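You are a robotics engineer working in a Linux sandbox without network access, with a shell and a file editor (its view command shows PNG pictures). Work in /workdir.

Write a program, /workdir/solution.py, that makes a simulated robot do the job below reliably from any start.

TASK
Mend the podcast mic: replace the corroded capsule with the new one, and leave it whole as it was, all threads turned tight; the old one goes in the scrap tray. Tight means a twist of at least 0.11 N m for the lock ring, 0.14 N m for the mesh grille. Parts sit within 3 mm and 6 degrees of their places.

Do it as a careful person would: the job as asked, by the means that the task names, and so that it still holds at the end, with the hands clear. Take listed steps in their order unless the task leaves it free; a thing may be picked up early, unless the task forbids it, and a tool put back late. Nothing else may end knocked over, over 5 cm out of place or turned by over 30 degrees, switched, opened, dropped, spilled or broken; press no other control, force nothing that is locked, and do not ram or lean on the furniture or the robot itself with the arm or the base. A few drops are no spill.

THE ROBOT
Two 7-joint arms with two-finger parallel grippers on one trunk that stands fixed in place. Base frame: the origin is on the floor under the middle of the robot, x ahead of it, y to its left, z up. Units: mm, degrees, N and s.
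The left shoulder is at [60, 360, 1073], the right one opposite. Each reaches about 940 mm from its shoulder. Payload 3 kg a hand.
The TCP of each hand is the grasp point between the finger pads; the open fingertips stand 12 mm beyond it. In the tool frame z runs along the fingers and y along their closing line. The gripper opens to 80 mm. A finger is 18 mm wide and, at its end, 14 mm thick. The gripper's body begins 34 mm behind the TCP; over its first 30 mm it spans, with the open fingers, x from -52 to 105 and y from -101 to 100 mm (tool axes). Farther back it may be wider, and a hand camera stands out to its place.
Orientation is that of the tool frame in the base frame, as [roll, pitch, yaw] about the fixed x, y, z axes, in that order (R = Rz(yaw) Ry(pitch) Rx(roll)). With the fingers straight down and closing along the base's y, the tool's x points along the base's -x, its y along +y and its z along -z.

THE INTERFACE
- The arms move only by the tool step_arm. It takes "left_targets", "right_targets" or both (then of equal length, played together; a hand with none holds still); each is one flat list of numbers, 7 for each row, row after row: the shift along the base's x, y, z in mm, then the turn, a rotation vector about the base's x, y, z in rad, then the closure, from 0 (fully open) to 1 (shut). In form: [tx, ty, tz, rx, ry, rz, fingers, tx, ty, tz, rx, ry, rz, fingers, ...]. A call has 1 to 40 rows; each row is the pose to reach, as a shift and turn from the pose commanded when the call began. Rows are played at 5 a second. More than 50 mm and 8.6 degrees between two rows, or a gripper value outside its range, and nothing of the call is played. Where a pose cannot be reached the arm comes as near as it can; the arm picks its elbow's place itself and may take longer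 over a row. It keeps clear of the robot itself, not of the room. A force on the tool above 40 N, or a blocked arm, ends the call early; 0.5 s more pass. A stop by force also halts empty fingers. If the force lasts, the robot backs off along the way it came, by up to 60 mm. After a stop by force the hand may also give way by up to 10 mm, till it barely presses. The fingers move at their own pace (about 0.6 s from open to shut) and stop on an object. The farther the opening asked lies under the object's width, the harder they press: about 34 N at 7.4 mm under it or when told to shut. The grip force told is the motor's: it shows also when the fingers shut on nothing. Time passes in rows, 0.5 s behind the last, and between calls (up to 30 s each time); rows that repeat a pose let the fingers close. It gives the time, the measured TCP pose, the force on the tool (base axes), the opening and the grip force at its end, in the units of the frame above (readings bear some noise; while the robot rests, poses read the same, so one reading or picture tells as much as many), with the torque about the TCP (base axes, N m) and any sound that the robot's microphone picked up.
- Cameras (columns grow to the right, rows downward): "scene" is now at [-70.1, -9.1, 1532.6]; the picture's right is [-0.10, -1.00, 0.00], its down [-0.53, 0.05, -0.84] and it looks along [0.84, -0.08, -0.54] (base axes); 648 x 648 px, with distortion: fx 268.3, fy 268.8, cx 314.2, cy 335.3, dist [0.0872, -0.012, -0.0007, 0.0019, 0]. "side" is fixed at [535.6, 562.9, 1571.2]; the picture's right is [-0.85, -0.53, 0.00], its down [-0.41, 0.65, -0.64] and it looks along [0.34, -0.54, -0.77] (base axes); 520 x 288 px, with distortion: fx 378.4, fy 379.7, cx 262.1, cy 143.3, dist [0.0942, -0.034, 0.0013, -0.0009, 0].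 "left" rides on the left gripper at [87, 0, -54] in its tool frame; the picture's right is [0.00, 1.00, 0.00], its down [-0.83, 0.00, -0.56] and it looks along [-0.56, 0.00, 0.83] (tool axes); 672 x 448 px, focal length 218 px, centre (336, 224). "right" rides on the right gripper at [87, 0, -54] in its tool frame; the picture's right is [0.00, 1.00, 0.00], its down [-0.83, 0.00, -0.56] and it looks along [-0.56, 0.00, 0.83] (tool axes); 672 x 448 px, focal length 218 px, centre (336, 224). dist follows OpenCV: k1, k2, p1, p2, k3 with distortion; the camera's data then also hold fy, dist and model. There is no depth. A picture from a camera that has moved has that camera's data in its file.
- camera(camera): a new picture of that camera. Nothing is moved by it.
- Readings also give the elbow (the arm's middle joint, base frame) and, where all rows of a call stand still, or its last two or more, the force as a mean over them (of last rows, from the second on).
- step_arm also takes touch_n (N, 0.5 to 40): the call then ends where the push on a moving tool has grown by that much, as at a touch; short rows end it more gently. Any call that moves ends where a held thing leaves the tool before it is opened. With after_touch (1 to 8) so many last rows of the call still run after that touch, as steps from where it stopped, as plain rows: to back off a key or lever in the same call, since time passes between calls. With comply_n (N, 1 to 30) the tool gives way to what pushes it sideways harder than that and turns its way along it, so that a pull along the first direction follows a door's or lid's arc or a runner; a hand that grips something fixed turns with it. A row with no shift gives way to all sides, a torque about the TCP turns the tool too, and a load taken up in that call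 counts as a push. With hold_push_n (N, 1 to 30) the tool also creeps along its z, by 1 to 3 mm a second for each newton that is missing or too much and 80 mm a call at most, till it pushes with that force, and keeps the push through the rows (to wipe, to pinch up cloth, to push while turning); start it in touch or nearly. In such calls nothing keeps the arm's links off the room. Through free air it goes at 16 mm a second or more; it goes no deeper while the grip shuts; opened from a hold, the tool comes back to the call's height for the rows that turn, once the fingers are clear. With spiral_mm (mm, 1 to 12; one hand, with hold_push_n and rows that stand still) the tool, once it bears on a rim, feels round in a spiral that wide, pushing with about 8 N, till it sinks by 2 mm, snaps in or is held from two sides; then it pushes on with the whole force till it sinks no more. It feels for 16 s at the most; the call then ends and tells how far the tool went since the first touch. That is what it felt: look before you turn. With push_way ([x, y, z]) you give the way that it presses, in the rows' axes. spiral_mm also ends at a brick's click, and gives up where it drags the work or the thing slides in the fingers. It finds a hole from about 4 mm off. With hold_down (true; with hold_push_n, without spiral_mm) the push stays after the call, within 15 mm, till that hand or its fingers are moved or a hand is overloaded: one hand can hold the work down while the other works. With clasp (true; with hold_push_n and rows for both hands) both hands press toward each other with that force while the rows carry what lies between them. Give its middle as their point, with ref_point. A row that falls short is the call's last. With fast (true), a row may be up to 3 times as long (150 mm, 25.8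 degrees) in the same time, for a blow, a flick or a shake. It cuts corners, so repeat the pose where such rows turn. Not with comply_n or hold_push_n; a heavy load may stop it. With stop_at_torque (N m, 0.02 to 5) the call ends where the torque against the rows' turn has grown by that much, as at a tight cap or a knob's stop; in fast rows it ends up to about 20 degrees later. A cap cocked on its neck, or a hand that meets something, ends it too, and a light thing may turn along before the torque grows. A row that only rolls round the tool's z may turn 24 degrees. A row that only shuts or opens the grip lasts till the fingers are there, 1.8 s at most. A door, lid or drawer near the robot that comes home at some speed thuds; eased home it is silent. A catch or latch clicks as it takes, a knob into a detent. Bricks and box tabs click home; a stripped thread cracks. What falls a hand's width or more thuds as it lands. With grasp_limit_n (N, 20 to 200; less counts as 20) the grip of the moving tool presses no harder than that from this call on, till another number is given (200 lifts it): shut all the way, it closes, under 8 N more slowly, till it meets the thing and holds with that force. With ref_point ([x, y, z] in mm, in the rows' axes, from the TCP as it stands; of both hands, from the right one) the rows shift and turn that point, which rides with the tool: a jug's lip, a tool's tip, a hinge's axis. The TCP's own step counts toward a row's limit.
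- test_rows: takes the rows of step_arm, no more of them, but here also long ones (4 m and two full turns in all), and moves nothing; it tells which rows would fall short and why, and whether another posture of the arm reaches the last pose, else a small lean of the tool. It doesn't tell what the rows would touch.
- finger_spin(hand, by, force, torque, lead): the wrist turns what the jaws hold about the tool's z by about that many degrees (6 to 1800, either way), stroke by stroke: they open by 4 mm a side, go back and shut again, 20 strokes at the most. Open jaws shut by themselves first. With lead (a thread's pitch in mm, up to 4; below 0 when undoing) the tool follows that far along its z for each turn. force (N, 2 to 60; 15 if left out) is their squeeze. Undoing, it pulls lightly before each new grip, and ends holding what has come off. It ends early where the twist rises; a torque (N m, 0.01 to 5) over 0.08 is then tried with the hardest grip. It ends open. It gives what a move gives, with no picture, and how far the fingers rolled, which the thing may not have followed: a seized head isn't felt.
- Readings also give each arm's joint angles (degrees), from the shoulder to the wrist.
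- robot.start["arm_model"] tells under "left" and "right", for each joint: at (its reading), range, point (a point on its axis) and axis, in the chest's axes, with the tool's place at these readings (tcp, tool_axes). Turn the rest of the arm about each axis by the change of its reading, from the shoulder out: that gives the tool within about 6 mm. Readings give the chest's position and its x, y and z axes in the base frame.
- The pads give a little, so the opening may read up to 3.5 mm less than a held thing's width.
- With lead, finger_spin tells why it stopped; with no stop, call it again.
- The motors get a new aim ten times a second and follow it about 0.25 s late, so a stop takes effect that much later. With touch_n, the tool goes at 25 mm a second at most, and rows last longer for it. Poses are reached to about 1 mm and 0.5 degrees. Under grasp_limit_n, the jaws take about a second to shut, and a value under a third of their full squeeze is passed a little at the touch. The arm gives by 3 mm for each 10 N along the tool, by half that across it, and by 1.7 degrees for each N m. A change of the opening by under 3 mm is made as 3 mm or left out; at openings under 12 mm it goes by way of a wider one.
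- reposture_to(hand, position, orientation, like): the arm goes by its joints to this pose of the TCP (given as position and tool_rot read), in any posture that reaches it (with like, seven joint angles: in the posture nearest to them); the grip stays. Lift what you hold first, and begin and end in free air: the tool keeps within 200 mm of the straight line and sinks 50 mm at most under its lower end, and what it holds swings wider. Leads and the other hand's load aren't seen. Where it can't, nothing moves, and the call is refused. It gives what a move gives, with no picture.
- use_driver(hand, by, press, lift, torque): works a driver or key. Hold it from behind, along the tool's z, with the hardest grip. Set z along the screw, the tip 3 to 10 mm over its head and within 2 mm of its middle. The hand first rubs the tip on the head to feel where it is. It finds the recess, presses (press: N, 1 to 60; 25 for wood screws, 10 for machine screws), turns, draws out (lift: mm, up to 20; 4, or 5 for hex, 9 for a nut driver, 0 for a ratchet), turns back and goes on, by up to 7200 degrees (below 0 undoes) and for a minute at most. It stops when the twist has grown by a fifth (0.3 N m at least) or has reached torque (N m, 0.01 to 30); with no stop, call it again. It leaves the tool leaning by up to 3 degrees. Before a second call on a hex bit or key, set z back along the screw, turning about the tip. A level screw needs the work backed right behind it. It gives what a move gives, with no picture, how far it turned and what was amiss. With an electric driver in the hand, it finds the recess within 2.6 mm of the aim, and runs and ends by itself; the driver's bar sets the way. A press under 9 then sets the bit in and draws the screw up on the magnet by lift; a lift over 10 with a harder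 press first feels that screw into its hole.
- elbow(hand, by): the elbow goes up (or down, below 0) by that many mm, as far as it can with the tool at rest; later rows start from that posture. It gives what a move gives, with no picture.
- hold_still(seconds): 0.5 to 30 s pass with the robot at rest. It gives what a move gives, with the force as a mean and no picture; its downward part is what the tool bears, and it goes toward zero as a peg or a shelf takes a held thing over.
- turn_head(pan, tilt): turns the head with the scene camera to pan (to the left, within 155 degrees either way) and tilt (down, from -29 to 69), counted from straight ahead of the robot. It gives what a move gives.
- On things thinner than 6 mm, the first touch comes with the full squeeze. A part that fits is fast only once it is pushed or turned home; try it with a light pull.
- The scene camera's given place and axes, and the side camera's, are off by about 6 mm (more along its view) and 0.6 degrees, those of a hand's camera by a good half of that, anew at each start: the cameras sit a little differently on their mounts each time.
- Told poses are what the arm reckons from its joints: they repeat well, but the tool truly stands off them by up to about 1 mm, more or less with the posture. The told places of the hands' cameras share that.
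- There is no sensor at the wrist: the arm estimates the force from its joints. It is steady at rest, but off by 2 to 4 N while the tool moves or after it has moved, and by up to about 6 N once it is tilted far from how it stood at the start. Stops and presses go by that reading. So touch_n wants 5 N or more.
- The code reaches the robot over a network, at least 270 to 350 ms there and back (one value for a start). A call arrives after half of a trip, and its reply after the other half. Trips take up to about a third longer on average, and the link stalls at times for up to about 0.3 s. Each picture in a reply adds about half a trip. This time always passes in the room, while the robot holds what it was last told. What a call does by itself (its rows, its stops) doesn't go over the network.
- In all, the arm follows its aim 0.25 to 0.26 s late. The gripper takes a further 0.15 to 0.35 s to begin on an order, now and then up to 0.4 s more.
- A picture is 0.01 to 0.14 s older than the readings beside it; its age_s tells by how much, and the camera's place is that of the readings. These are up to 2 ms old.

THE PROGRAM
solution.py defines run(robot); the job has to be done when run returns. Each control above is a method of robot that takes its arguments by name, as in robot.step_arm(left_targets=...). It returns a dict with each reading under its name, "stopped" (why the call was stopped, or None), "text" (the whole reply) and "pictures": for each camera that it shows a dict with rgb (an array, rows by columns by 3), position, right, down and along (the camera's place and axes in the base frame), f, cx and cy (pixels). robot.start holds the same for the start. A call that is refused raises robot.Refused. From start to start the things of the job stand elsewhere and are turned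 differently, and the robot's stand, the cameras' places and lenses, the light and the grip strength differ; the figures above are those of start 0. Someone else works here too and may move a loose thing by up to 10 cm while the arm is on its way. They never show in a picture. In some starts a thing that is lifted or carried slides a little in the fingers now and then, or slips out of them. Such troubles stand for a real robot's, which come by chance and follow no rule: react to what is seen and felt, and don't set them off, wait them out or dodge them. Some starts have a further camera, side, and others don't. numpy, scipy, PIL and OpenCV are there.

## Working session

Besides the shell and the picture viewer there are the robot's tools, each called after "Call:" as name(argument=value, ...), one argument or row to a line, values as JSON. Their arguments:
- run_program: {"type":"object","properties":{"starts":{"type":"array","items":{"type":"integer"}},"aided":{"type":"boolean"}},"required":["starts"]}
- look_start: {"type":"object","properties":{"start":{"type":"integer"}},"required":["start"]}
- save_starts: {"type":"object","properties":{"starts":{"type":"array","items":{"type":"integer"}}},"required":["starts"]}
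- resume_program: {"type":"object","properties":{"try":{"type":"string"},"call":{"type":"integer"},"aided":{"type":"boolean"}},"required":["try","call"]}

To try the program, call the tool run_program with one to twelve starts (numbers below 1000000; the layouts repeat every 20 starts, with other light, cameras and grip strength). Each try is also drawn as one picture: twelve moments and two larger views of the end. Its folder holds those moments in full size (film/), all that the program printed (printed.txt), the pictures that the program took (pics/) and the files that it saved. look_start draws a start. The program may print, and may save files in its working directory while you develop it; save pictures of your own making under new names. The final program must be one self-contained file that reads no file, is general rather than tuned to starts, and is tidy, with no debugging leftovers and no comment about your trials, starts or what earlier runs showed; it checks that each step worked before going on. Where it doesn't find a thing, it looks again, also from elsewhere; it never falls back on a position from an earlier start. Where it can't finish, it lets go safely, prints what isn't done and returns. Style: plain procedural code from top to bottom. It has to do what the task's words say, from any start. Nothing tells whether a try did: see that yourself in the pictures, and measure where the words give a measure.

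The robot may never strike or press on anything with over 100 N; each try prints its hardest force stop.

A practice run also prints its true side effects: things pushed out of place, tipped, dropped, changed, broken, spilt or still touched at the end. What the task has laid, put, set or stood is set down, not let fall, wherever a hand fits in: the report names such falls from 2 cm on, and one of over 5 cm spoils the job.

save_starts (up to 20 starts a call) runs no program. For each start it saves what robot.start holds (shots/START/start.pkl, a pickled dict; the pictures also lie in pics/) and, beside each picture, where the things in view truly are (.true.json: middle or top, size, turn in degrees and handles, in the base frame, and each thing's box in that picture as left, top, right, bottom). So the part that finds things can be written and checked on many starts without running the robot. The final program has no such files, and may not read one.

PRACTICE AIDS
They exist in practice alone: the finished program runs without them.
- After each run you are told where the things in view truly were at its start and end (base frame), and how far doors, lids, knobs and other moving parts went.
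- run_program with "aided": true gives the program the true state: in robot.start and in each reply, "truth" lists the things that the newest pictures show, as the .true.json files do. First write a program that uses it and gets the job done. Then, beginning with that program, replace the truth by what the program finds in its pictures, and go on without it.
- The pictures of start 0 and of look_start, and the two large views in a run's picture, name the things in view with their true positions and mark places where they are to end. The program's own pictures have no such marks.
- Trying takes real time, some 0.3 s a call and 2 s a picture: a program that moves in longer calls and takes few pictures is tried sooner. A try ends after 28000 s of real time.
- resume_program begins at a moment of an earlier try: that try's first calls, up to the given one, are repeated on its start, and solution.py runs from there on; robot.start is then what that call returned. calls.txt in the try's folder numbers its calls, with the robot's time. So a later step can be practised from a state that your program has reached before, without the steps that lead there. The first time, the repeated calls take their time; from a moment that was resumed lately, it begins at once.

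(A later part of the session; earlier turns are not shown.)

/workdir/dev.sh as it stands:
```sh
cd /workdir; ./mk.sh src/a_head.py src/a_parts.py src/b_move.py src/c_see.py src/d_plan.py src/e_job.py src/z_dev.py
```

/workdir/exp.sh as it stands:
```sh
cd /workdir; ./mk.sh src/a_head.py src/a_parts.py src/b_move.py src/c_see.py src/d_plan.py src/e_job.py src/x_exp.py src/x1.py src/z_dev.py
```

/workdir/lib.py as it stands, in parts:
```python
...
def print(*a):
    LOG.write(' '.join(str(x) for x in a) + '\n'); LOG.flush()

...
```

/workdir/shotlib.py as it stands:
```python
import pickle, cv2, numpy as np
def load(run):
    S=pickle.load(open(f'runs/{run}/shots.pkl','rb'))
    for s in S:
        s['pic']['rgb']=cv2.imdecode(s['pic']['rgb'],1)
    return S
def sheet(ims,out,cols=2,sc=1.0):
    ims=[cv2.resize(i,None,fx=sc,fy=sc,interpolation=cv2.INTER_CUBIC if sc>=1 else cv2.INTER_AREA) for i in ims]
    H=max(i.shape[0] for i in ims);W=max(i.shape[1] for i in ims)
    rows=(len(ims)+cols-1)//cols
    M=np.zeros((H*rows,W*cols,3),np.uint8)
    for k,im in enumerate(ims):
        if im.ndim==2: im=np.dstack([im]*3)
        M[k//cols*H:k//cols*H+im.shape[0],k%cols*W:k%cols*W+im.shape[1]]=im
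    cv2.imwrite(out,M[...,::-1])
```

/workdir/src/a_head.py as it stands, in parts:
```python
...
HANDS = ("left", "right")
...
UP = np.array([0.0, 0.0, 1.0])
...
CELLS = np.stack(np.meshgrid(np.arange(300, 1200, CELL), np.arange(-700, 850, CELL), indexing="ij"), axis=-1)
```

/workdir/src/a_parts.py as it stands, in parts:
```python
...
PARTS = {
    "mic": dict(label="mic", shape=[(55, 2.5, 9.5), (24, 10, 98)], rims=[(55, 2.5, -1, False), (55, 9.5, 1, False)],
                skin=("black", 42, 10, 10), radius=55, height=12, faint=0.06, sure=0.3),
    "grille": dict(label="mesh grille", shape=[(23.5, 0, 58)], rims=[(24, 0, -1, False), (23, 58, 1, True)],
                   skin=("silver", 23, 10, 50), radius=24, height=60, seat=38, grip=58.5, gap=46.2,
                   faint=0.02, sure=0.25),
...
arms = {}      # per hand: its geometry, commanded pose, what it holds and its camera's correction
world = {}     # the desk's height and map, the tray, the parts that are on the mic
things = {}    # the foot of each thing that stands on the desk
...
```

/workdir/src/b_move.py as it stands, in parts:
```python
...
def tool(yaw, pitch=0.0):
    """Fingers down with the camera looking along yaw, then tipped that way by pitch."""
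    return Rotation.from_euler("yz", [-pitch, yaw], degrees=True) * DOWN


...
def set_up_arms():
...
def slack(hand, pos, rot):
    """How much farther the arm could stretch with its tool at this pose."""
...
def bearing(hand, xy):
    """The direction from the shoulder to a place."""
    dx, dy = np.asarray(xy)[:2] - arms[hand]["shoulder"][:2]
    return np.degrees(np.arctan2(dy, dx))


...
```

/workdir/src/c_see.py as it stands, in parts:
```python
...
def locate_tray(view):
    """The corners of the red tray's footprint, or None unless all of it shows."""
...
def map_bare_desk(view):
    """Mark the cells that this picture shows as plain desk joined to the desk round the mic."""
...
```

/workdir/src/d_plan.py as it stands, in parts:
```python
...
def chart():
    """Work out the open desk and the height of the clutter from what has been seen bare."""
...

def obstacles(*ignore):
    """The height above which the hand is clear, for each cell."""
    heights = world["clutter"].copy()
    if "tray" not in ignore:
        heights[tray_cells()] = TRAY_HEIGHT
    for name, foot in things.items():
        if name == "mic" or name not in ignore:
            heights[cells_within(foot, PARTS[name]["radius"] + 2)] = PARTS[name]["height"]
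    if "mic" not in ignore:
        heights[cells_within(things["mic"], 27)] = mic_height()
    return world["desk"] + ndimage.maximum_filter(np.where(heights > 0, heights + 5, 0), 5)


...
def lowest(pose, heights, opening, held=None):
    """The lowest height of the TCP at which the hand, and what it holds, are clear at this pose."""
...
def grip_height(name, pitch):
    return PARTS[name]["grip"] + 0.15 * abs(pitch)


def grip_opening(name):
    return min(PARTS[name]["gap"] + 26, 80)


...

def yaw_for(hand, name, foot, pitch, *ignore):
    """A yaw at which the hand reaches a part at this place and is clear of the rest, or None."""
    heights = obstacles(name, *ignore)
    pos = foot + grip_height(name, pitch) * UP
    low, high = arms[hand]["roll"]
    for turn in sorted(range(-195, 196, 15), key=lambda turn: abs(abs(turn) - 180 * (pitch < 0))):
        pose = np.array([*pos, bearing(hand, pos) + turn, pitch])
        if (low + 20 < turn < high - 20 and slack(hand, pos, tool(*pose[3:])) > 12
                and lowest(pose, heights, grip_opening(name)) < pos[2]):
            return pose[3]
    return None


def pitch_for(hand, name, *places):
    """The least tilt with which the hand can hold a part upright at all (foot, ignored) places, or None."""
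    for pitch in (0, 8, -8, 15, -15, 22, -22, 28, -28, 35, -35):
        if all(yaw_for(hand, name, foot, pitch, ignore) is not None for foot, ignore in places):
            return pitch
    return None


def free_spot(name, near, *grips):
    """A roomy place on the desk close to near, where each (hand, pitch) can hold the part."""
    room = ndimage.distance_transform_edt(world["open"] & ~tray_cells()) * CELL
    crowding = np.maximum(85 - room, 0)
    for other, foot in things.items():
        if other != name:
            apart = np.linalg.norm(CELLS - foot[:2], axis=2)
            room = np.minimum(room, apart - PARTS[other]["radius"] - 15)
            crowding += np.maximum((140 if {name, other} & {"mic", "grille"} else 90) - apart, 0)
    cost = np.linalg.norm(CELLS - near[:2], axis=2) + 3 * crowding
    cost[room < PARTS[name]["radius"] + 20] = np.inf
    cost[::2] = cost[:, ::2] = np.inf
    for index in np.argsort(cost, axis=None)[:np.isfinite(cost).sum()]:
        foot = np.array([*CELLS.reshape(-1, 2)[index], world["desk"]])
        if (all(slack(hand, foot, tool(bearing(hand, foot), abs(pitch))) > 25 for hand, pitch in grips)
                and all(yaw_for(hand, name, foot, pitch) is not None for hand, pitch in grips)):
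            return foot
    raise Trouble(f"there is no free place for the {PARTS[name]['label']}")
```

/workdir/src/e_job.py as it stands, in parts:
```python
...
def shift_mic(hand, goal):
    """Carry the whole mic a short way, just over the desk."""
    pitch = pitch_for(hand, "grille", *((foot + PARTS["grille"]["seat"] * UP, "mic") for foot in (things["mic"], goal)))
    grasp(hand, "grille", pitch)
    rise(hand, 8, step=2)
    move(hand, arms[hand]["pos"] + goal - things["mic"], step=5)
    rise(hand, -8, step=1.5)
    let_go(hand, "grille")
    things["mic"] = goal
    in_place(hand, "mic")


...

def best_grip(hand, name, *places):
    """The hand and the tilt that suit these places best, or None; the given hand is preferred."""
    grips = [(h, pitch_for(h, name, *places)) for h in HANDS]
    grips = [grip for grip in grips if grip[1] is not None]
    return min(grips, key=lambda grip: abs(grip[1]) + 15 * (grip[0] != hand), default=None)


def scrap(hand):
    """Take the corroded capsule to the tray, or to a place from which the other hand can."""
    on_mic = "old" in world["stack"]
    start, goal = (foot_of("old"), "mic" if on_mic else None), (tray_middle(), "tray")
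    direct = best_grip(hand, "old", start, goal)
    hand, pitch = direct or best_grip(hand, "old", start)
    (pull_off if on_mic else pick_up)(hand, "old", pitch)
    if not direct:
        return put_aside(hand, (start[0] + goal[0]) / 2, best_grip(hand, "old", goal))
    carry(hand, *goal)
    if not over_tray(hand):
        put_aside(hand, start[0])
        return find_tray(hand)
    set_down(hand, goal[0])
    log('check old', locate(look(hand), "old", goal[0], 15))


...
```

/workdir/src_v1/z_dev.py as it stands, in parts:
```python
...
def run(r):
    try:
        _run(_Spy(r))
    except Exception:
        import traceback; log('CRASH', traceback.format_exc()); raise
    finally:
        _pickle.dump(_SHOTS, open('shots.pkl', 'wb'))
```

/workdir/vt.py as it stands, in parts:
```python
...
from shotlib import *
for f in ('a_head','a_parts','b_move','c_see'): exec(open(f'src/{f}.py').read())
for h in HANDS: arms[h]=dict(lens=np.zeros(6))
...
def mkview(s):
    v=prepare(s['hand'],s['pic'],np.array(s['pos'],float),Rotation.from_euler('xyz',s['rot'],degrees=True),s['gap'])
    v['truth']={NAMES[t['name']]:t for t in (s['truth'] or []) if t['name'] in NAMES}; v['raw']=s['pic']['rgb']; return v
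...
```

```bash
cd /workdir; for s in 4 5 7; do ./LL 032_start$s '^(check|turned|red|lift|seat|feel)|spin<screw|inhand' | sed -E 's/#([0-9]+) spin<screw_t .*\[.fingers rolled: ([-0-9.]+).*strokes: [0-9]+(.*)/spin \2 \3/' | cut -c1-110; echo; done | head -120
```

```text
feel [766.5,187.4,740]
lift 0.2
   inhand grille [1.5,-0.6,1.7,0.6] [645.1,265.4,748.1] [646,265,750,1]
lift 0.4
   inhand liner [2.8,-1,-0.6,-0.4] [648.2,114.9,760.1] [645,115,762,0]
lift 0.8
   inhand ring [0.2,0.9,0.9,-0.1] [775.5,334.6,785.3] [775,334,785,1]
lift 0.8
red 1.0
   inhand old [5.8,-1.3,3.3,-0] [813.9,-31.8,778.6] [810,-30,781,0]
check old [810.5,-30.5,743.1]
   inhand new [0.4,0.3,0.1,1] [787.9,61.1,739.5] [787,61,740,0]
   inhand new [1,-1.4,-1.6,-0.2] [633.3,25.9,748.2] [635,25,750,0]
   inhand new [-2.7,2.2,-1.1,0.1] [635.1,25.4,740.9] [635,25,740,0]
   inhand new [-1.7,1,0.7,-0.5] [762.8,191.6,804.4] [763,192,804,0]
seat new -0.2
check new [765,190.8,785.1] [0.6]
   inhand ring [0.1,1.3,0.5,-0.1] [776.6,334.7,740.3] [776,335,740,0]
   inhand ring [0.3,1.1,-0.2,0.1] [764.6,191.1,827.9] [764,191,828,0]
seat ring 0.1
spin 1040.0 ']
turned 1040.0
spin 41.0 ','stopped: the twist at the wrist rose to the torque a
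spin 8.0 ','stopped: the twist at the wrist rose to the torque as
spin 2.0 ','stopped: the twist at the wrist rose to the torque as
check ring [764,190.7,787.1] [1]
   inhand liner [3.1,-2.2,-1.2,-0.1] [648.6,114.3,737.4] [645,115,740,0]
   inhand liner [2.7,-1.8,-1,-0.2] [765.9,190.5,825.7] [763,191,828,0]
seat liner 0.5
check liner [762.1,191,801.1] [-1.3]
   inhand grille [-2.5,2.7,-1.5,0.1] [645.1,265.3,741.8] [646,265,740,0]
   inhand grille [-2.8,2.5,-1.6,-0.3] [762.4,190.7,839.3] [763,191,838,0]
seat grille 0.2
spin 1040.0 ']
turned 1040.0
spin 21.0 ','stopped: the twist at the wrist rose to the torque a
spin 2.0 ','stopped: the twist at the wrist rose to the torque as
check grille [763.1,190.6,777.1] [0.2]

feel [730.6,107.5,740]
lift 0.6
   inhand grille [-2.9,2.6,-0.3,1.3] [662.4,236.7,752.9] [664,236,751,0]
lift 1.0
   inhand liner [2.3,-1.8,-1.1,0.3] [666.6,-16.5,777.3] [665,-15,780,0]
lift 0.8
   inhand ring [-1,2.6,-0,1] [624,65.8,751.8] [625,65,751,1]
lift 1.0
red 1.0
   inhand old [-3.2,2.3,-8.1,-0.8] [803.8,-84.5,782.2] [803,-84,781,0]
check old [804,-84.6,743.2]
   inhand new [-3.4,2,-0.8,0.6] [808.8,275.6,740.7] [810,275,740,0]
   inhand new [-0.9,0.3,-3.4,-1.5] [729,110.6,803] [728,113,804,0]
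seat new 4.8
seat new -0.6
check new [727.8,112.9,785.2] [-1]
   inhand ring [-0.2,1.2,-0.2,0.7] [624.7,65.8,740.2] [625,65,740,0]
   inhand ring [-0.9,1.2,-0.2,0.6] [727.8,113.6,827.8] [728,113,828,0]
seat ring 0.3
spin 1040.0 ']
turned 1040.0
spin 42.0 ','stopped: the twist at the wrist rose to the torque a
spin 8.0 ','stopped: the twist at the wrist rose to the torque as
spin 1.0 ','stopped: the twist at the wrist rose to the torque as
check ring [728.5,112.9,787.2] [1.1]
   inhand liner [2.5,-2,-1.9,0.1] [667.7,-16.9,737.2] [666,-15,740,0]
   inhand liner [2.1,-1.4,-0.9,0.3] [730.7,112.8,826.2] [729,113,828,0]
seat liner 0.2
check liner [726.3,113.7,801.2] [-1.8]
   inhand grille [-1.8,2.1,-1.5,1] [662.5,237.1,741.4] [664,236,740,0]
   inhand grille [-2.4,2.8,-1.8,0.9] [727.1,113.3,840] [728,113,838,0]
seat grille 0.2
spin 1040.0 ']
turned 1040.0
spin 21.0 ','stopped: the twist at the wrist rose to the torque a
spin 2.0 ','stopped: the twist at the wrist rose to the torque as
check grille [728,113.5,777.2] [0.1]

feel [813.1,-103.6,740]
lift 0.3
   inhand grille [-2.4,3.1,-0.9,0.9] [692.8,-14.2,752.6] [693,-15,751,0]
lift 0.3
   inhand liner [2.6,-0.8,-1.9,1] [677.8,-182.7,748.3] [675,-185,751,0]
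lift 0.6
   inhand ring [3.4,-1.3,5.5,1.3] [656.7,-272.9,747.7] [654,-275,751,0]
lift 0.9
red 1.0
   inhand old [-0.4,0.8,-0.4,1.6] [811.4,-277.8,781.1] [811,-279,781,0]
check old [811.5,-277.9,743.3]
   inhand new [2.5,-1,2.3,-0.1] [810.1,77.7,738.7] [807,78,740,0]
   inhand new [3.2,-1.4,2.3,-0.3] [657,123.1,748.2] [653,125,749,0]
   inhand new [-0.5,0.2,0.6,1.1] [653.7,127.6,738.8] [653,126,740,0]
   inhand new [-2.1,2.1,0.7,1.3] [794.2,-112.9,804.8] [795,-114,804,0]
seat new 9.3
seat new -0.4
check new [797.5,-112.8,785.3] [0.8]
   inhand ring [-0.1,0.6,0.2,1.3] [654.2,-272.8,739.9] [653,-274,740,0]
   inhand ring [0,0.5,-0.2,0.9] [796.2,-112.2,828.3] [795,-114,828,0]
seat ring 1.1
spin 1010.0 ']
spin 30.0 ']
turned 1040.0
spin 48.0 ','stopped: the twist at the wrist rose to the torque a
spin 2.0 ','stopped: the twist at the wrist rose to the torque as
check ring [795.3,-112.5,787.3] [1]
   inhand liner [3.1,-1.4,-1,1] [677.5,-181.6,737.8] [675,-184,740,0]
   inhand liner [3.5,-1.9,-1.4,0.2] [797.7,-110.7,825.9] [795,-113,828,0]
seat liner 0.5
check liner [794.7,-111.5,801.3] [0]
   inhand grille [-1,2,-0.5,0.7] [692.9,-13.6,741.2] [693,-14,740,0]
   inhand grille [-1.5,2.1,-0.9,1.4] [794.1,-111.6,839.4] [794,-113,838,0]
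seat grille -0.1
spin 1010.0 ']
spin 30.0 ']
turned 1040.0
spin 22.0 ','stopped: the twist at the wrist rose to the torque a
spin 1.0 ','stopped: the twist at the wrist rose to the torque as
check grille [794.8,-112.4,777.3] [0.7]
```

```bash
cd /workdir; python3 - <<'E'
s=open('src/z_dev.py').read()
s=s.replace("        _pickle.dump(_SHOTS, open('shots.pkl', 'wb'))","        _pickle.dump(_SHOTS, open('shots.pkl', 'wb'))\n        _pickle.dump((world, things, arms), open('state.pkl', 'wb'))")
open('src/z_dev.py','w').write(s)
s=open('vt.py').read()
s=s.replace("'c_see')","'c_see','d_plan')")
s+='''
def real_arms(start=0):
    global robot
    class R: pass
    robot=R(); robot.start=pickle.load(open(f'shots/{start}/start.pkl','rb')); set_up_arms()
def mapimg(sc=3):
    im=np.zeros(CELLS.shape[:2]+(3,),np.uint8)
    im[world['open']]=(200,200,200); h=obstacles()-world['desk']
    im[...,0]=np.where(h>0,np.clip(80+h,0,255),im[...,0]); im[h>0,1]=np.where(world['bare'][h>0],120,0); im[h>0,2]=0
    return cv2.resize(im[::-1,::-1],None,fx=sc,fy=sc,interpolation=cv2.INTER_NEAREST)
'''
open('vt.py','w').write(s)
E
cat > t3.py <<'E'
exec(open('vt.py').read())
real_arms(2)
S=load('032_start2')
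world.update(bare=np.zeros(CELLS.shape[:2],bool),desk=740.,stack=[])
things.update(S[-1]['things'])
for s in S:
    if s['by'][1] in('survey','calibrate','views_round'):
        arms[s['hand']]['lens']=S[-1]['lens'] if s['hand']=='left' else np.zeros(6)
        v=mkview(s); map_bare_desk(v); t=locate_tray(v)
        if t is not None: world['tray']=t
chart()
print(things)
f=things['new']; H=obstacles('new')
for h in HANDS:
  for p in (15,22,28,-22,-28,-35,-42):
    pos=f+grip_height('new',p)*UP
    r=[(round(pos[2]-lowest(np.array([*pos,bearing(h,pos)+t,p]),H,48)),t,round(slack(h,pos,tool(bearing(h,pos)+t,p)))) for t in range(-195,196,15) if slack(h,pos,tool(bearing(h,pos)+t,p))>12]
    print(h,p,sorted(r)[::-1][:4])
sheet([mapimg(2),S[3]['pic']['rgb'][::-1,::-1]],'pics/a.png',2,0.9)
E
python3 t3.py
```

```text
{'mic': array([758.15291696,  84.49750501, 739.1       ]), 'new': array([885.58685476,  77.83694307, 739.1       ]), 'grille': array([644.98400987, 164.56542156, 739.1       ]), 'liner': array([645.62805312,   4.41170509, 739.1       ]), 'ring': array([777.25412968, 224.49427219, 739.1       ])}
left 15 []
left 22 []
left 28 []
left -22 []
left -28 []
left -35 [(-6, 180, 14), (-6, -180, 14)]
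left -42 [(-4, 180, 20), (-4, -180, 20), (-6, 195, 19), (-6, -150, 12)]
right 15 []
right 22 []
right 28 []
right -22 []
right -28 []
right -35 []
right -42 []
```

View /workdir/pics/a.png

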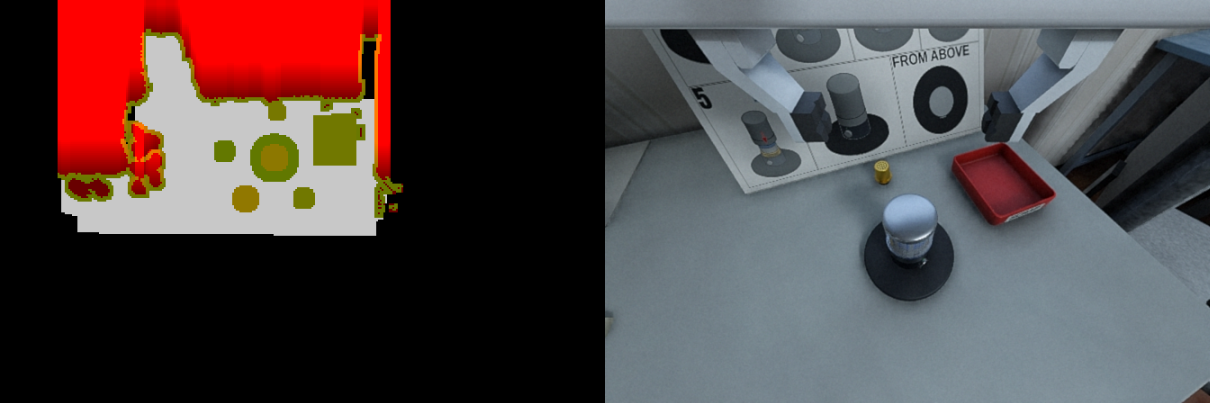

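```bash
cd /workdir; python3 - <<'E'
s=open('src/d_plan.py').read()
s=s.replace('''def obstacles(*ignore):
    """The height above which the hand is clear, for each cell."""''','''def obstacles(*ignore, margin=2):
    """The height above which the hand is clear, for each cell, with a margin of so many cells."""''')
s=s.replace("ndimage.maximum_filter(np.where(heights > 0, heights + 5, 0), 5)","ndimage.maximum_filter(np.where(heights > 0, heights + 2.5 * margin, 0), 2 * margin + 1)")
s=s.replace('''    return PARTS[name]["grip"] + 0.15 * abs(pitch)''','''    """The TCP's height on an upright part, such that the fingertips' corners stay above its foot."""
    tilt = np.radians(abs(pitch))
    return max(PARTS[name]["grip"], 2.5 + 12 * np.cos(tilt) + 9 * np.sin(tilt))''')
a=s.index('def yaw_for('); b=s.index('def free_spot(')
s=s[:a]+'''def yaw_for(hand, name, foot, pitch, *ignore, margins=(2, 1, 0)):
    """A yaw at which the hand reaches a part at this place and is clear of the rest, or None."""
    pos = foot + grip_height(name, pitch) * UP
    low, high = arms[hand]["roll"]
    turns = sorted(range(-195, 196, 15), key=lambda turn: abs(abs(turn) - 180 * (pitch < 0)))
    yaws = [bearing(hand, pos) + turn for turn in turns if low + 20 < turn < high - 20]
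    yaws = [yaw for yaw in yaws if slack(hand, pos, tool(yaw, pitch)) > 12]
    for margin in margins if yaws else ():
        heights = obstacles(name, *ignore, margin=margin)
        for yaw in yaws:
            if lowest(np.array([*pos, yaw, pitch]), heights, grip_opening(name)) < pos[2]:
                return yaw
    return None


def best_grip(hand, name, *places, hands=HANDS):
    """The hand and the tilt for holding a part upright at all (foot, ignored thing) places, or None."""
    tilts = (0, 8, -8, 15, -15, 22, -22, 28, -28, -35, -42, -50)
    grips = sorted(((h, pitch) for h in hands for pitch in tilts), key=lambda g: abs(g[1]) + 15 * (g[0] != hand))
    for margin in (2, 1, 0):
        for h, pitch in grips:
            if all(yaw_for(h, name, foot, pitch, ignore, margins=[margin]) is not None for foot, ignore in places):
                return h, pitch
    return None


'''+s[b:]
s=s.replace('''all(yaw_for(hand, name, foot, pitch) is not None for hand, pitch in grips)''','''all(yaw_for(hand, name, foot, pitch, margins=[2]) is not None for hand, pitch in grips)''')
open('src/d_plan.py','w').write(s)
s=open('src/e_job.py').read()
a=s.index('def best_grip('); b=s.index('def scrap(')
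s=s[:a]+s[b:]
s=s.replace('''    pitch = pitch_for(hand, "grille", *((foot + PARTS["grille"]["seat"] * UP, "mic") for foot in (things["mic"], goal)))
''','''    places = [(foot + PARTS["grille"]["seat"] * UP, "mic") for foot in (things["mic"], goal)]
    hand, pitch = best_grip(hand, "grille", *places)
''')
open('src/e_job.py','w').write(s)
E
./dev.sh
```

```text
(no output)
```

Call:
run_program(
  starts=[2,3,8,9,10,11,12,13,14,15],
  aided=true,
)

```text
start 2: the program ran to its end; ended at 946 s after 317 calls; force stops 0; side effects: none; picture: runs/033_start2/film.png
truly, at the start (base frame, mm): podcast mic middle [759.0, 85.0, 768.0], turned -73.0 degrees; new capsule middle [884.0, 78.0, 757.0], turned 177.0 degrees; pop liner middle [759.0, 85.0, 816.0], turned -73.0 degrees; lock ring middle [759.0, 85.0, 795.0], turned -73.0 degrees; mesh grille middle [759.0, 85.0, 808.0], turned -73.0 degrees; pod scrap top [810.0, -80.0, 744.0], turned -90.0 degrees; pink keycap middle [700.0, 412.0, 746.0], turned -90.0 degrees; cream keycap middle [675.0, 460.0, 746.0], turned -90.0 degrees; pink keycap middle [725.0, 460.0, 746.0], turned -90.0 degrees; cream keycap middle [750.0, 412.0, 746.0], turned -90.0 degrees; black knob middle [670.0, 565.0, 748.0], turned -90.0 degrees; scrap tray middle [810.0, -80.0, 754.0], turned -90.0 degrees; cream keycap middle [775.0, 460.0, 746.0], turned -90.0 degrees; cream keycap middle [800.0, 412.0, 746.0], turned -90.0 degrees; black knob middle [670.0, 620.0, 748.0], turned -90.0 degrees; teal keycap middle [825.0, 460.0, 746.0], turned -90.0 degrees
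truly, at the end (base frame, mm): podcast mic middle [757.0, 85.0, 768.0], turned -83.0 degrees; new capsule middle [757.0, 85.0, 803.0], turned 155.0 degrees; pop liner middle [758.0, 85.0, 816.0], turned -73.0 degrees; lock ring middle [757.0, 85.0, 795.0], turned -169.0 degrees; mesh grille middle [757.0, 85.0, 808.0], turned 107.0 degrees; corroded capsule middle [807.0, -82.0, 761.0], turned -78.0 degrees; pod scrap top [810.0, -80.0, 744.0], turned -90.0 degrees; cream keycap middle [675.0, 460.0, 746.0], turned -90.0 degrees; black knob middle [670.0, 565.0, 748.0], turned -90.0 degrees; pink keycap middle [700.0, 412.0, 746.0], turned -90.0 degrees; pink keycap middle [725.0, 460.0, 746.0], turned -90.0 degrees; black knob middle [670.0, 620.0, 748.0], turned -90.0 degrees; cream keycap middle [750.0, 412.0, 746.0], turned -90.0 degrees; cream keycap middle [775.0, 460.0, 746.0], turned -90.0 degrees
done

start 3: the program ran to its end; ended at 842 s after 265 calls; force stops 0; side effects: none; picture: runs/033_start3/film.png
truly, at the start (base frame, mm): podcast mic middle [678.0, 38.0, 768.0], turned -70.0 degrees; new capsule middle [760.0, 182.0, 757.0], turned 155.0 degrees; pop liner middle [678.0, 38.0, 816.0], turned -70.0 degrees; lock ring middle [678.0, 38.0, 795.0], turned -70.0 degrees; mesh grille middle [678.0, 38.0, 808.0], turned -70.0 degrees; pod scrap top [810.0, -130.0, 744.0], turned -90.0 degrees; scrap tray middle [810.0, -130.0, 754.0], turned -90.0 degrees; cream keycap middle [675.0, 410.0, 746.0], turned -90.0 degrees; pink keycap middle [700.0, 362.0, 746.0], turned -90.0 degrees; pink keycap middle [725.0, 410.0, 746.0], turned -90.0 degrees; cream keycap middle [750.0, 362.0, 746.0], turned -90.0 degrees; black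 knob middle [670.0, 515.0, 748.0], turned -90.0 degrees; cream keycap middle [775.0, 410.0, 746.0], turned -90.0 degrees; cream keycap middle [800.0, 362.0, 746.0], turned -90.0 degrees
truly, at the end (base frame, mm): podcast mic middle [677.0, 37.0, 768.0], turned -69.0 degrees; new capsule middle [677.0, 37.0, 803.0], turned 127.0 degrees; pop liner middle [677.0, 36.0, 816.0], turned -71.0 degrees; lock ring middle [677.0, 37.0, 795.0], turned -70.0 degrees; mesh grille middle [677.0, 37.0, 808.0], turned -55.0 degrees; corroded capsule middle [819.0, -141.0, 761.0], turned -56.0 degrees; pod scrap top [810.0, -130.0, 744.0], turned -90.0 degrees; cream keycap middle [675.0, 410.0, 746.0], turned -90.0 degrees; black knob middle [670.0, 515.0, 748.0], turned -90.0 degrees; black knob middle [670.0, 570.0, 748.0], turned -90.0 degrees; pink keycap middle [700.0, 362.0, 746.0], turned -90.0 degrees; pink keycap middle [725.0, 410.0, 746.0], turned -90.0 degrees; cream keycap middle [750.0, 362.0, 746.0], turned -90.0 degrees; cream keycap middle [775.0, 410.0, 746.0], turned -90.0 degrees
done

start 8: the program ran to its end; ended at 889 s after 287 calls; force stops 0; side effects: none; picture: runs/033_start8/film.png
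truly, at the start (base frame, mm): podcast mic middle [779.0, 46.0, 768.0], turned -103.0 degrees; new capsule middle [608.0, 51.0, 757.0], turned -13.0 degrees; pop liner middle [779.0, 46.0, 816.0], turned -103.0 degrees; lock ring middle [779.0, 46.0, 795.0], turned -103.0 degrees; mesh grille middle [779.0, 46.0, 808.0], turned -103.0 degrees; pod scrap top [810.0, -130.0, 744.0], turned -90.0 degrees; pink keycap middle [700.0, 362.0, 746.0], turned -90.0 degrees; cream keycap middle [675.0, 410.0, 746.0], turned -90.0 degrees; cream keycap middle [750.0, 362.0, 746.0], turned -90.0 degrees; pink keycap middle [725.0, 410.0, 746.0], turned -90.0 degrees; cream keycap middle [800.0, 362.0, 746.0], turned -90.0 degrees; scrap tray middle [810.0, -130.0, 754.0], turned -90.0 degrees; cream keycap middle [775.0, 410.0, 746.0], turned -90.0 degrees; teal keycap middle [825.0, 410.0, 746.0], turned -90.0 degrees; black knob middle [670.0, 515.0, 748.0], turned -90.0 degrees
truly, at the end (base frame, mm): podcast mic middle [777.0, 47.0, 768.0], turned -109.0 degrees; new capsule middle [776.0, 46.0, 803.0], turned -42.0 degrees; pop liner middle [777.0, 47.0, 816.0], turned -106.0 degrees; lock ring middle [777.0, 47.0, 795.0], turned -104.0 degrees; mesh grille middle [777.0, 47.0, 808.0], turned -78.0 degrees; corroded capsule middle [801.0, -131.0, 761.0], turned -115.0 degrees; pod scrap top [810.0, -130.0, 744.0], turned -90.0 degrees; cream keycap middle [675.0, 410.0, 746.0], turned -90.0 degrees; black knob middle [670.0, 515.0, 748.0], turned -90.0 degrees; black knob middle [670.0, 570.0, 748.0], turned -90.0 degrees; pink keycap middle [700.0, 362.0, 746.0], turned -90.0 degrees; pink keycap middle [725.0, 410.0, 746.0], turned -90.0 degrees; cream keycap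 middle [750.0, 362.0, 746.0], turned -90.0 degrees; cream keycap middle [775.0, 410.0, 746.0], turned -90.0 degrees
done

start 9: the program ran to its end; ended at 838 s after 263 calls; force stops 0; side effects: none; picture: runs/033_start9/film.png
truly, at the start (base frame, mm): podcast mic middle [746.0, 3.0, 768.0], turned -68.0 degrees; new capsule middle [666.0, 191.0, 757.0], turned -140.0 degrees; pop liner middle [746.0, 3.0, 816.0], turned -68.0 degrees; lock ring middle [746.0, 3.0, 795.0], turned -68.0 degrees; mesh grille middle [746.0, 3.0, 808.0], turned -68.0 degrees; pod scrap top [810.0, -180.0, 744.0], turned -90.0 degrees; pink keycap middle [700.0, 312.0, 746.0], turned -90.0 degrees; cream keycap middle [750.0, 312.0, 746.0], turned -90.0 degrees; cream keycap middle [675.0, 360.0, 746.0], turned -90.0 degrees; pink keycap middle [725.0, 360.0, 746.0], turned -90.0 degrees; cream keycap middle [800.0, 312.0, 746.0], turned -90.0 degrees; cream keycap middle [775.0, 360.0, 746.0], turned -90.0 degrees; teal keycap middle [825.0, 360.0, 746.0], turned -90.0 degrees; black knob middle [670.0, 465.0, 748.0], turned -90.0 degrees; black knob middle [670.0, 520.0, 748.0], turned -90.0 degrees; scrap tray middle [810.0, -180.0, 754.0], turned -90.0 degrees
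truly, at the end (base frame, mm): podcast mic middle [743.0, 3.0, 768.0], turned -69.0 degrees; new capsule middle [742.0, 3.0, 803.0], turned -168.0 degrees; pop liner middle [743.0, 2.0, 816.0], turned -54.0 degrees; lock ring middle [743.0, 3.0, 795.0], turned -73.0 degrees; mesh grille middle [743.0, 3.0, 808.0], turned -72.0 degrees; corroded capsule middle [809.0, -182.0, 761.0], turned -83.0 degrees; pod scrap top [810.0, -180.0, 744.0], turned -90.0 degrees; black knob middle [670.0, 465.0, 748.0], turned -90.0 degrees; black knob middle [670.0, 520.0, 748.0], turned -90.0 degrees; cream keycap middle [675.0, 360.0, 746.0], turned -90.0 degrees; pink keycap middle [700.0, 312.0, 746.0], turned -90.0 degrees; pink keycap middle [725.0, 360.0, 746.0], turned -90.0 degrees; cream keycap middle [750.0, 312.0, 746.0], turned -90.0 degrees; keypad base middle [760.0, 565.0, 757.0], turned -90.0 degrees; cream keycap middle [775.0, 360.0, 746.0], turned -90.0 degrees
done

start 10: the program ran to its end; ended at 789 s after 268 calls; force stops 0; side effects: none; picture: runs/033_start10/film.png
truly, at the start (base frame, mm): podcast mic middle [777.0, 224.0, 768.0], turned -80.0 degrees; new capsule middle [810.0, 114.0, 757.0], turned -175.0 degrees; pop liner middle [777.0, 224.0, 816.0], turned -80.0 degrees; lock ring middle [777.0, 224.0, 795.0], turned -80.0 degrees; mesh grille middle [777.0, 224.0, 808.0], turned -80.0 degrees; pod scrap top [756.0, -4.0, 744.0], turned 120.0 degrees; cream keycap middle [675.0, 460.0, 746.0], turned -90.0 degrees; pink keycap middle [700.0, 412.0, 746.0], turned -90.0 degrees; black knob middle [670.0, 565.0, 748.0], turned -90.0 degrees; pink keycap middle [725.0, 460.0, 746.0], turned -90.0 degrees; cream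 keycap middle [750.0, 412.0, 746.0], turned -90.0 degrees; black knob middle [670.0, 620.0, 748.0], turned -90.0 degrees; cream keycap middle [775.0, 460.0, 746.0], turned -90.0 degrees; scrap tray middle [756.0, -4.0, 754.0], turned 120.0 degrees; cream keycap middle [800.0, 412.0, 746.0], turned -90.0 degrees; teal keycap middle [825.0, 460.0, 746.0], turned -90.0 degrees
truly, at the end (base frame, mm): podcast mic middle [776.0, 224.0, 768.0], turned -89.0 degrees; new capsule middle [776.0, 225.0, 803.0], turned 109.0 degrees; pop liner middle [776.0, 224.0, 816.0], turned -89.0 degrees; lock ring middle [776.0, 224.0, 795.0], turned -93.0 degrees; mesh grille middle [776.0, 224.0, 808.0], turned -90.0 degrees; corroded capsule middle [750.0, -11.0, 761.0], turned -97.0 degrees; pod scrap top [756.0, -4.0, 744.0], turned 120.0 degrees; cream keycap middle [675.0, 460.0, 746.0], turned -90.0 degrees; black knob middle [670.0, 565.0, 748.0], turned -90.0 degrees; pink keycap middle [700.0, 412.0, 746.0], turned -90.0 degrees; pink keycap middle [725.0, 460.0, 746.0], turned -90.0 degrees; black knob middle [670.0, 620.0, 748.0], turned -90.0 degrees; cream keycap middle [750.0, 412.0, 746.0], turned -90.0 degrees; cream keycap middle [775.0, 460.0, 746.0], turned -90.0 degrees
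done

start 11: the program ran to its end; ended at 872 s after 291 calls; force stops 0; side effects: none; picture: runs/033_start11/film.png
truly, at the start (base frame, mm): podcast mic middle [769.0, 74.0, 768.0], turned -76.0 degrees; new capsule middle [873.0, 64.0, 757.0], turned -11.0 degrees; pop liner middle [769.0, 74.0, 816.0], turned -76.0 degrees; lock ring middle [769.0, 74.0, 795.0], turned -76.0 degrees; mesh grille middle [769.0, 74.0, 808.0], turned -76.0 degrees; pod scrap top [810.0, -80.0, 744.0], turned -90.0 degrees; pink keycap middle [700.0, 412.0, 746.0], turned -90.0 degrees; cream keycap middle [675.0, 460.0, 746.0], turned -90.0 degrees; pink keycap middle [725.0, 460.0, 746.0], turned -90.0 degrees; cream keycap middle [750.0, 412.0, 746.0], turned -90.0 degrees; scrap tray middle [810.0, -80.0, 754.0], turned -90.0 degrees; cream keycap middle [775.0, 460.0, 746.0], turned -90.0 degrees; black knob middle [670.0, 565.0, 748.0], turned -90.0 degrees; cream keycap middle [800.0, 412.0, 746.0], turned -90.0 degrees; teal keycap middle [825.0, 460.0, 746.0], turned -90.0 degrees; black knob middle [670.0, 620.0, 748.0], turned -90.0 degrees
truly, at the end (base frame, mm): podcast mic middle [767.0, 74.0, 768.0], turned -110.0 degrees; new capsule middle [766.0, 74.0, 803.0], turned -66.0 degrees; pop liner middle [767.0, 74.0, 816.0], turned -79.0 degrees; lock ring middle [767.0, 74.0, 795.0], turned -103.0 degrees; mesh grille middle [767.0, 74.0, 808.0], turned -77.0 degrees; corroded capsule middle [801.0, -84.0, 761.0], turned -86.0 degrees; pod scrap top [810.0, -80.0, 744.0], turned -90.0 degrees; cream keycap middle [675.0, 460.0, 746.0], turned -90.0 degrees; black knob middle [670.0, 565.0, 748.0], turned -90.0 degrees; pink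 keycap middle [700.0, 412.0, 746.0], turned -90.0 degrees; pink keycap middle [725.0, 460.0, 746.0], turned -90.0 degrees; black knob middle [670.0, 620.0, 748.0], turned -90.0 degrees; cream keycap middle [750.0, 412.0, 746.0], turned -90.0 degrees; cream keycap middle [775.0, 460.0, 746.0], turned -90.0 degrees
done

start 12: the program ran to its end; ended at 565 s after 202 calls; force stops 0; side effects: none; picture: runs/033_start12/film.png
truly, at the start (base frame, mm): podcast mic middle [700.0, 104.0, 768.0], turned -77.0 degrees; new capsule middle [838.0, 228.0, 757.0], turned -35.0 degrees; pop liner middle [700.0, 104.0, 816.0], turned -77.0 degrees; lock ring middle [700.0, 104.0, 795.0], turned -77.0 degrees; mesh grille middle [700.0, 104.0, 808.0], turned -77.0 degrees; pod scrap top [810.0, -80.0, 744.0], turned -90.0 degrees; pink keycap middle [700.0, 412.0, 746.0], turned -90.0 degrees; scrap tray middle [810.0, -80.0, 754.0], turned -90.0 degrees; cream keycap middle [675.0, 460.0, 746.0], turned -90.0 degrees; cream keycap middle [750.0, 412.0, 746.0], turned -90.0 degrees; pink keycap middle [725.0, 460.0, 746.0], turned -90.0 degrees
truly, at the end (base frame, mm): podcast mic middle [700.0, 105.0, 768.0], turned -76.0 degrees; new capsule middle [712.0, 180.0, 753.0], turned -104.0 degrees; pop liner middle [695.0, 245.0, 754.0], turned -50.0 degrees; lock ring middle [615.0, 215.0, 747.0], turned -60.0 degrees; mesh grille middle [645.0, -26.0, 770.0], turned -104.0 degrees; corroded capsule middle [802.0, -82.0, 761.0], turned -107.0 degrees; pod scrap top [810.0, -80.0, 744.0], turned -90.0 degrees; microphone leaflet middle [991.0, 80.0, 873.0], turned -90.0 degrees; scrap tray middle [810.0, -80.0, 754.0], turned -90.0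 degrees; cream keycap middle [800.0, 412.0, 746.0], turned -90.0 degrees; cream keycap middle [675.0, 460.0, 746.0], turned -90.0 degrees; teal keycap middle [825.0, 460.0, 746.0], turned -90.0 degrees
Not done: the new capsule was not found

start 13: the program ran to its end; ended at 816 s after 282 calls; force stops 0; side effects: pod liner is still touched; picture: runs/033_start13/film.png
truly, at the start (base frame, mm): podcast mic middle [736.0, -43.0, 768.0], turned -107.0 degrees; new capsule middle [699.0, 155.0, 757.0], turned -11.0 degrees; pop liner middle [736.0, -43.0, 816.0], turned -107.0 degrees; mesh grille middle [736.0, -43.0, 808.0], turned -107.0 degrees; pod scrap top [810.0, -180.0, 744.0], turned -90.0 degrees; pink keycap middle [700.0, 312.0, 746.0], turned -90.0 degrees; cream keycap middle [675.0, 360.0, 746.0], turned -90.0 degrees; cream keycap middle [750.0, 312.0, 746.0], turned -90.0 degrees; pink keycap middle [725.0, 360.0, 746.0], turned -90.0 degrees; cream keycap middle [800.0, 312.0, 746.0], turned -90.0 degrees; cream keycap middle [775.0, 360.0, 746.0], turned -90.0 degrees; black knob middle [670.0, 465.0, 748.0], turned -90.0 degrees
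truly, at the end (base frame, mm): podcast mic middle [746.0, -57.0, 768.0], turned -116.0 degrees; new capsule middle [746.0, -57.0, 803.0], turned -26.0 degrees; pop liner middle [734.0, -67.0, 908.0], turned -66.0 degrees; lock ring middle [746.0, -57.0, 795.0], turned 62.0 degrees; mesh grille middle [665.0, -166.0, 770.0], turned 64.0 degrees; corroded capsule middle [809.0, -178.0, 761.0], turned -118.0 degrees; pod scrap top [810.0, -180.0, 744.0], turned -90.0 degrees; scrap tray middle [810.0, -180.0, 754.0], turned -90.0 degrees; microphone leaflet middle [1002.0, 65.0, 873.0], turned -87.0 degrees; black knob middle [670.0, 465.0, 748.0], turned -90.0 degrees; black knob middle [670.0, 520.0, 748.0], turned -90.0 degrees; cream keycap middle [675.0, 360.0, 746.0], turned -90.0 degrees; pink keycap middle [700.0, 312.0, 746.0], turned -90.0 degrees; pink keycap middle [725.0, 360.0, 746.0], turned -90.0 degrees; cream keycap middle [750.0, 312.0, 746.0], turned -90.0 degrees; cream keycap middle [800.0, 312.0, 746.0], turned -90.0 degrees
Not done: the pop liner does not go onto the mic

start 14: the program ran to its end; ended at 802 s after 248 calls; force stops 0; side effects: none; picture: runs/033_start14/film.png
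truly, at the start (base frame, mm): podcast mic middle [779.0, 139.0, 768.0], turned -99.0 degrees; new capsule middle [736.0, 260.0, 757.0], turned -8.0 degrees; pop liner middle [779.0, 139.0, 816.0], turned -99.0 degrees; lock ring middle [779.0, 139.0, 795.0], turned -99.0 degrees; mesh grille middle [779.0, 139.0, 808.0], turned -99.0 degrees; pod scrap top [810.0, -30.0, 744.0], turned -90.0 degrees; pink keycap middle [700.0, 462.0, 746.0], turned -90.0 degrees; cream keycap middle [675.0, 510.0, 746.0], turned -90.0 degrees; pink keycap middle [725.0, 510.0, 746.0], turned -90.0 degrees; cream keycap middle [750.0, 462.0, 746.0], turned -90.0 degrees; black knob middle [670.0, 615.0, 748.0], turned -90.0 degrees; cream keycap middle [775.0, 510.0, 746.0], turned -90.0 degrees; cream keycap middle [800.0, 462.0, 746.0], turned -90.0 degrees
truly, at the end (base frame, mm): podcast mic middle [780.0, 141.0, 768.0], turned -83.0 degrees; new capsule middle [780.0, 141.0, 803.0], turned -46.0 degrees; pop liner middle [781.0, 140.0, 816.0], turned -69.0 degrees; lock ring middle [780.0, 141.0, 795.0], turned -80.0 degrees; mesh grille middle [780.0, 141.0, 808.0], turned 135.0 degrees; corroded capsule middle [812.0, -31.0, 761.0], turned -81.0 degrees; pod scrap top [810.0, -30.0, 744.0], turned -90.0 degrees; cream keycap middle [675.0, 510.0, 746.0], turned -90.0 degrees; pink keycap middle [700.0, 462.0, 746.0], turned -90.0 degrees; black knob middle [670.0, 615.0, 748.0], turned -90.0 degrees; pink keycap middle [725.0, 510.0, 746.0], turned -90.0 degrees; cream keycap middle [750.0, 462.0, 746.0], turned -90.0 degrees; black knob middle [670.0, 670.0, 748.0], turned -90.0 degrees; cream keycap middle [775.0, 510.0, 746.0], turned -90.0 degrees
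done

start 15: the program ran to its end; ended at 775 s after 256 calls; force stops 0; side effects: none; picture: runs/033_start15/film.png
truly, at the start (base frame, mm): podcast mic middle [812.0, 205.0, 768.0], turned -125.0 degrees; new capsule middle [708.0, 394.0, 757.0], turned -107.0 degrees; pop liner middle [812.0, 205.0, 816.0], turned -125.0 degrees; mesh grille middle [812.0, 205.0, 808.0], turned -125.0 degrees; pod scrap top [860.0, 20.0, 744.0], turned -90.0 degrees; pink keycap middle [750.0, 512.0, 746.0], turned -90.0 degrees
truly, at the end (base frame, mm): podcast mic middle [811.0, 206.0, 768.0], turned -135.0 degrees; new capsule middle [810.0, 205.0, 803.0], turned -136.0 degrees; pop liner middle [810.0, 205.0, 816.0], turned -125.0 degrees; lock ring middle [811.0, 206.0, 795.0], turned -128.0 degrees; mesh grille middle [811.0, 206.0, 808.0], turned -122.0 degrees; corroded capsule middle [854.0, 22.0, 761.0], turned -136.0 degrees; pod scrap top [860.0, 20.0, 744.0], turned -90.0 degrees; cream keycap middle [725.0, 560.0, 746.0], turned -90.0 degrees; pink keycap middle [750.0, 512.0, 746.0], turned -90.0 degrees; pink keycap middle [775.0, 560.0, 746.0], turned -90.0 degrees; black knob middle [720.0, 665.0, 748.0], turned -90.0 degrees
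done
```

```bash
cd /workdir; ./rs.py 033
```

```text
2 done | new803 ring795 liner816 grille808 old761 | mic d2 y-10 | calls 317 | ["SLIP ('the lock ring slipped out of the fingers', 'left', 'ring')@86"]
3 done | new803 ring795 liner816 grille808 old761 | mic d1 y+1 | calls 265 | 
8 done | new803 ring795 liner816 grille808 old761 | mic d2 y-6 | calls 287 | ["SLIP ('the mesh grille slipped out of the fingers', 'left', 'grille')@236"]
9 done | new803 ring795 liner816 grille808 old761 | mic d3 y-1 | calls 263 | 
10 done | new803 ring795 liner816 grille808 old761 | mic d1 y-9 | calls 268 | 
11 done | new803 ring795 liner816 grille808 old761 | mic d2 y-34 | calls 291 | ['new moved 62@132', "MOVED the new capsule is out of this grip's reach@142"]
12 Not done: the new capsule was not found | new753/t97 ring747 liner754 grille770 old761 | mic d1 y+1 | calls 202 | ["SLIP ('the new capsule slipped out of the fingers', 'left', 'new')@168", 'TROUBLE the new capsule was not found@199']
13 Not done: the pop liner does not go onto the mic | new803 ring795 liner908/t89 grille770 old761 | mic d17 y-9 | calls 282 | ['TROUBLE the pop liner does not go onto the mic@279']
14 done | new803 ring795 liner816 grille808 old761 | mic d2 y+16 | calls 248 | 
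15 done | new803 ring795 liner816 grille808 old761 | mic d1 y-10 | calls 256 | 
```

```bash
cd /workdir; echo == 13; ./LL 033_start13 . 232 262 | cut -c1-170; echo == 11; ./LL 033_start11 'spin<screw|cam.*mic.: ' | sed -E 's/#([0-9]+) spin<screw_t .*\[.fingers rolled: ([-0-9.]+).*strokes: [0-9]+(.*)/#\1 spin \2 \3/' | cut -c1-150
```

```text
== 13
#232 654.0 grasp<pick_up<fit r [634.9,55.6,789.6] [-179.9,0.2,-174] F [0.1,-1.4,-0.2] Mz -0.1 gap 62.6 0.1 j 3 86 32
#233 rise<lower r[635.1,55.5,758.1] y-174 F[0,-0.4,-1.5] M-0.1 g62.6 
#234 cam54 r grasp<pick_up
   loc liner 6 [636,55,739.1] score 0.57 err [1,-0]
#235 657.9 settle<grasp<pick_up r [635.1,55.5,758.2] [-179.9,0.2,-174] F [0.1,-0.5,-1.4] Mz -0.1 gap 62.6 0.0 j 3 84 32
#236 jaws<grip r[635.2,55.5,758.1] y-174 F[0.1,-0.5,-1.3] M-0.0 g36.8 
#237 cam55 r pick_up<fit
   inhand liner [2.7,-1.6,-2,-0.8] [638.6,55.1,737.5] [635,55,740,0]
#238 661.8 rise<pick_up<fit r [635.2,55.5,769.9] [-179.9,0.2,-174] F [1.2,-1.5,-3] Mz -0.1 gap 36.1 24.5 j 3 85 32
#239 662.8 travel<seat<fit r [634.9,55.2,774.3] [-179.9,0.2,-174] F [0.4,-0.9,-2.1] Mz -0.0 gap 35.9 24.3 j 3 85 32
#240 665.9 travel<seat<fit r [732.1,-39.6,848.9] [179.6,-0.1,-154.8] F [-8.1,6.6,3.6] Mz -0.1 gap 35.9 24.1 j 6 74 2
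#241 cam56 r seat<fit {'liner': [729,-41,834,-107,18]}
   loc mic 12 [744,-39.3,739.1] score 0.31 err [3,13.7]
   inhand liner [-8.5,4.7,-0.6,0.4] [724.4,-42.8,834.6] [729,-41,813,18]
#242 667.5 settle<seat<fit r [740.9,-35.2,851.1] [179.6,-0.1,-154.9] F [-11.3,4.5,7] Mz -0.1 gap 36.1 24.3 j 6 70 2
#243 rise<lower r[740.7,-32.6,851.4] y-155 F[-6.3,1,1.2] M-0.1 g35.9 ["STOP 3t
seat liner 31.3
#244 seat<fit r[724.9,-24.4,835.8] y-155 F[-0.5,0.4,1.8] M-0.1 g35.9 ['the right tool went since the first touch: [-16.1,7.9,-15.5]','STOP 2 (right hand): it s
#245 674.6 rise<seat<fit r [724.9,-24.5,837.1] [179.9,0.4,-155.2] F [0,-0.1,0.3] Mz -0.1 gap 35.9 24.1 j 6 75 4
#246 rise<lower r[724.8,-24.5,835.9] y-155 F[-0.1,0,0.6] M-0.1 g35.9 ["STOP 3t
seat liner 15.8
#247 seat<fit r[717.1,-20,831.4] y-157 F[-4.1,-5.7,9.3] M-0.3 g36.1 ['the right tool went since the first touch: [-7.5,4.4,-4.4]']
#248 694.4 rise<seat<fit r [718,-19.5,832] [179.9,0.2,-156.6] F [-2.4,-2.5,6.1] Mz -0.1 gap 36.1 24.4 j 5 76 6
#249 rise<lower r[718,-19.2,832.1] y-157 F[-1.3,-0.5,1] M-0.0 g36.1 ["STOP 2t
seat liner 12.0
#250 seat<fit r[719.8,-20.3,831.8] y-159 F[0.7,1.5,3.4] M-0.0 g35.9 ['the right tool went since the first touch: [2.1,-1.9,-0.1]']
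#251 714.3 rise<seat<fit r [719.6,-20.4,831.8] [179.8,0.4,-158.9] F [1.2,1.5,2.1] Mz -0.1 gap 35.9 23.9 j 5 76 8
#252 rise<lower r[719.7,-20.3,831.6] y-159 F[-0.2,0.5,-0.2] M-0.2 g35.9 ["STOP 4t
seat liner 11.5
#253 717.7 travel<seat<fit r [719.1,-19.6,845.2] [179.7,0.3,-158.9] F [-0.4,0.4,-2.6] Mz -0.2 gap 35.9 24.1 j 5 76 8
#254 719.1 travel<seat<fit r [740,-32.9,848.9] [179,-0.1,-155.3] F [-6.2,8.2,3] Mz -0.2 gap 35.9 24.5 j 6 70 3
#255 cam57 r seat<fit
   loc mic 12 [746.3,-53.9,739.1] score 0.71 err [0.3,0.1]
   inhand liner [-2.1,1.4,1.5,0.8] [737.3,-33.3,831.3] [731,-37,806,49]
#256 720.7 settle<seat<fit r [745,-50.7,849.8] [179.5,-0.1,-155.4] F [-1.1,2.1,3.2] Mz -0.1 gap 35.9 24.8 j 6 72 2
#257 rise<lower r[745.8,-51.5,848.9] y-155 F[0.3,0,-1.5] M-0.0 g35.9 ["STOP 4t
seat liner 28.8
#258 seat<fit r[744.8,-51.9,844.8] y-155 F[-0.9,-2.8,5.6] M-0.1 g35.9 ['the right tool went since the first touch: [-0.7,0.2,-3.7]']
#259 740.8 rise<seat<fit r [744.6,-51.6,844.8] [-179.6,-0.7,-155.9] F [-0.1,-2.8,3.7] Mz -0.0 gap 35.9 24.0 j 5 71 2
#260 rise<lower r[744.7,-51.5,844.8] y-156 F[-0.1,-1.5,-1.6] M-0.2 g35.9 ["STOP 4t
seat liner 24.7
#261 seat<fit r[744.5,-54.4,844.5] y-157 F[1.2,3.5,5.4] M-0.1 g35.9 ['the right tool went since the first touch: [0.3,-3.2,0]']
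#262 760.9 rise<seat<fit r [744.1,-54.1,844.7] [-179.7,-0.5,-155.9] F [0.5,2.9,4.8] Mz -0.0 gap 35.9 23.9 j 5 72 2
== 11
#204 spin 1040.0 ']
#217 spin 31.0 ','stopped: the twist at the wrist rose to the torque a
#220 spin 37.0 ','stopped: the twist at the wrist rose to the torque a
#223 spin 2.0 ','stopped: the twist at the wrist rose to the torque as
#269 spin 1040.0 ']
#281 spin 32.0 ','stopped: the twist at the wrist rose to the torque a
#284 spin 1.0 ','stopped: the twist at the wrist rose to the torque as
```

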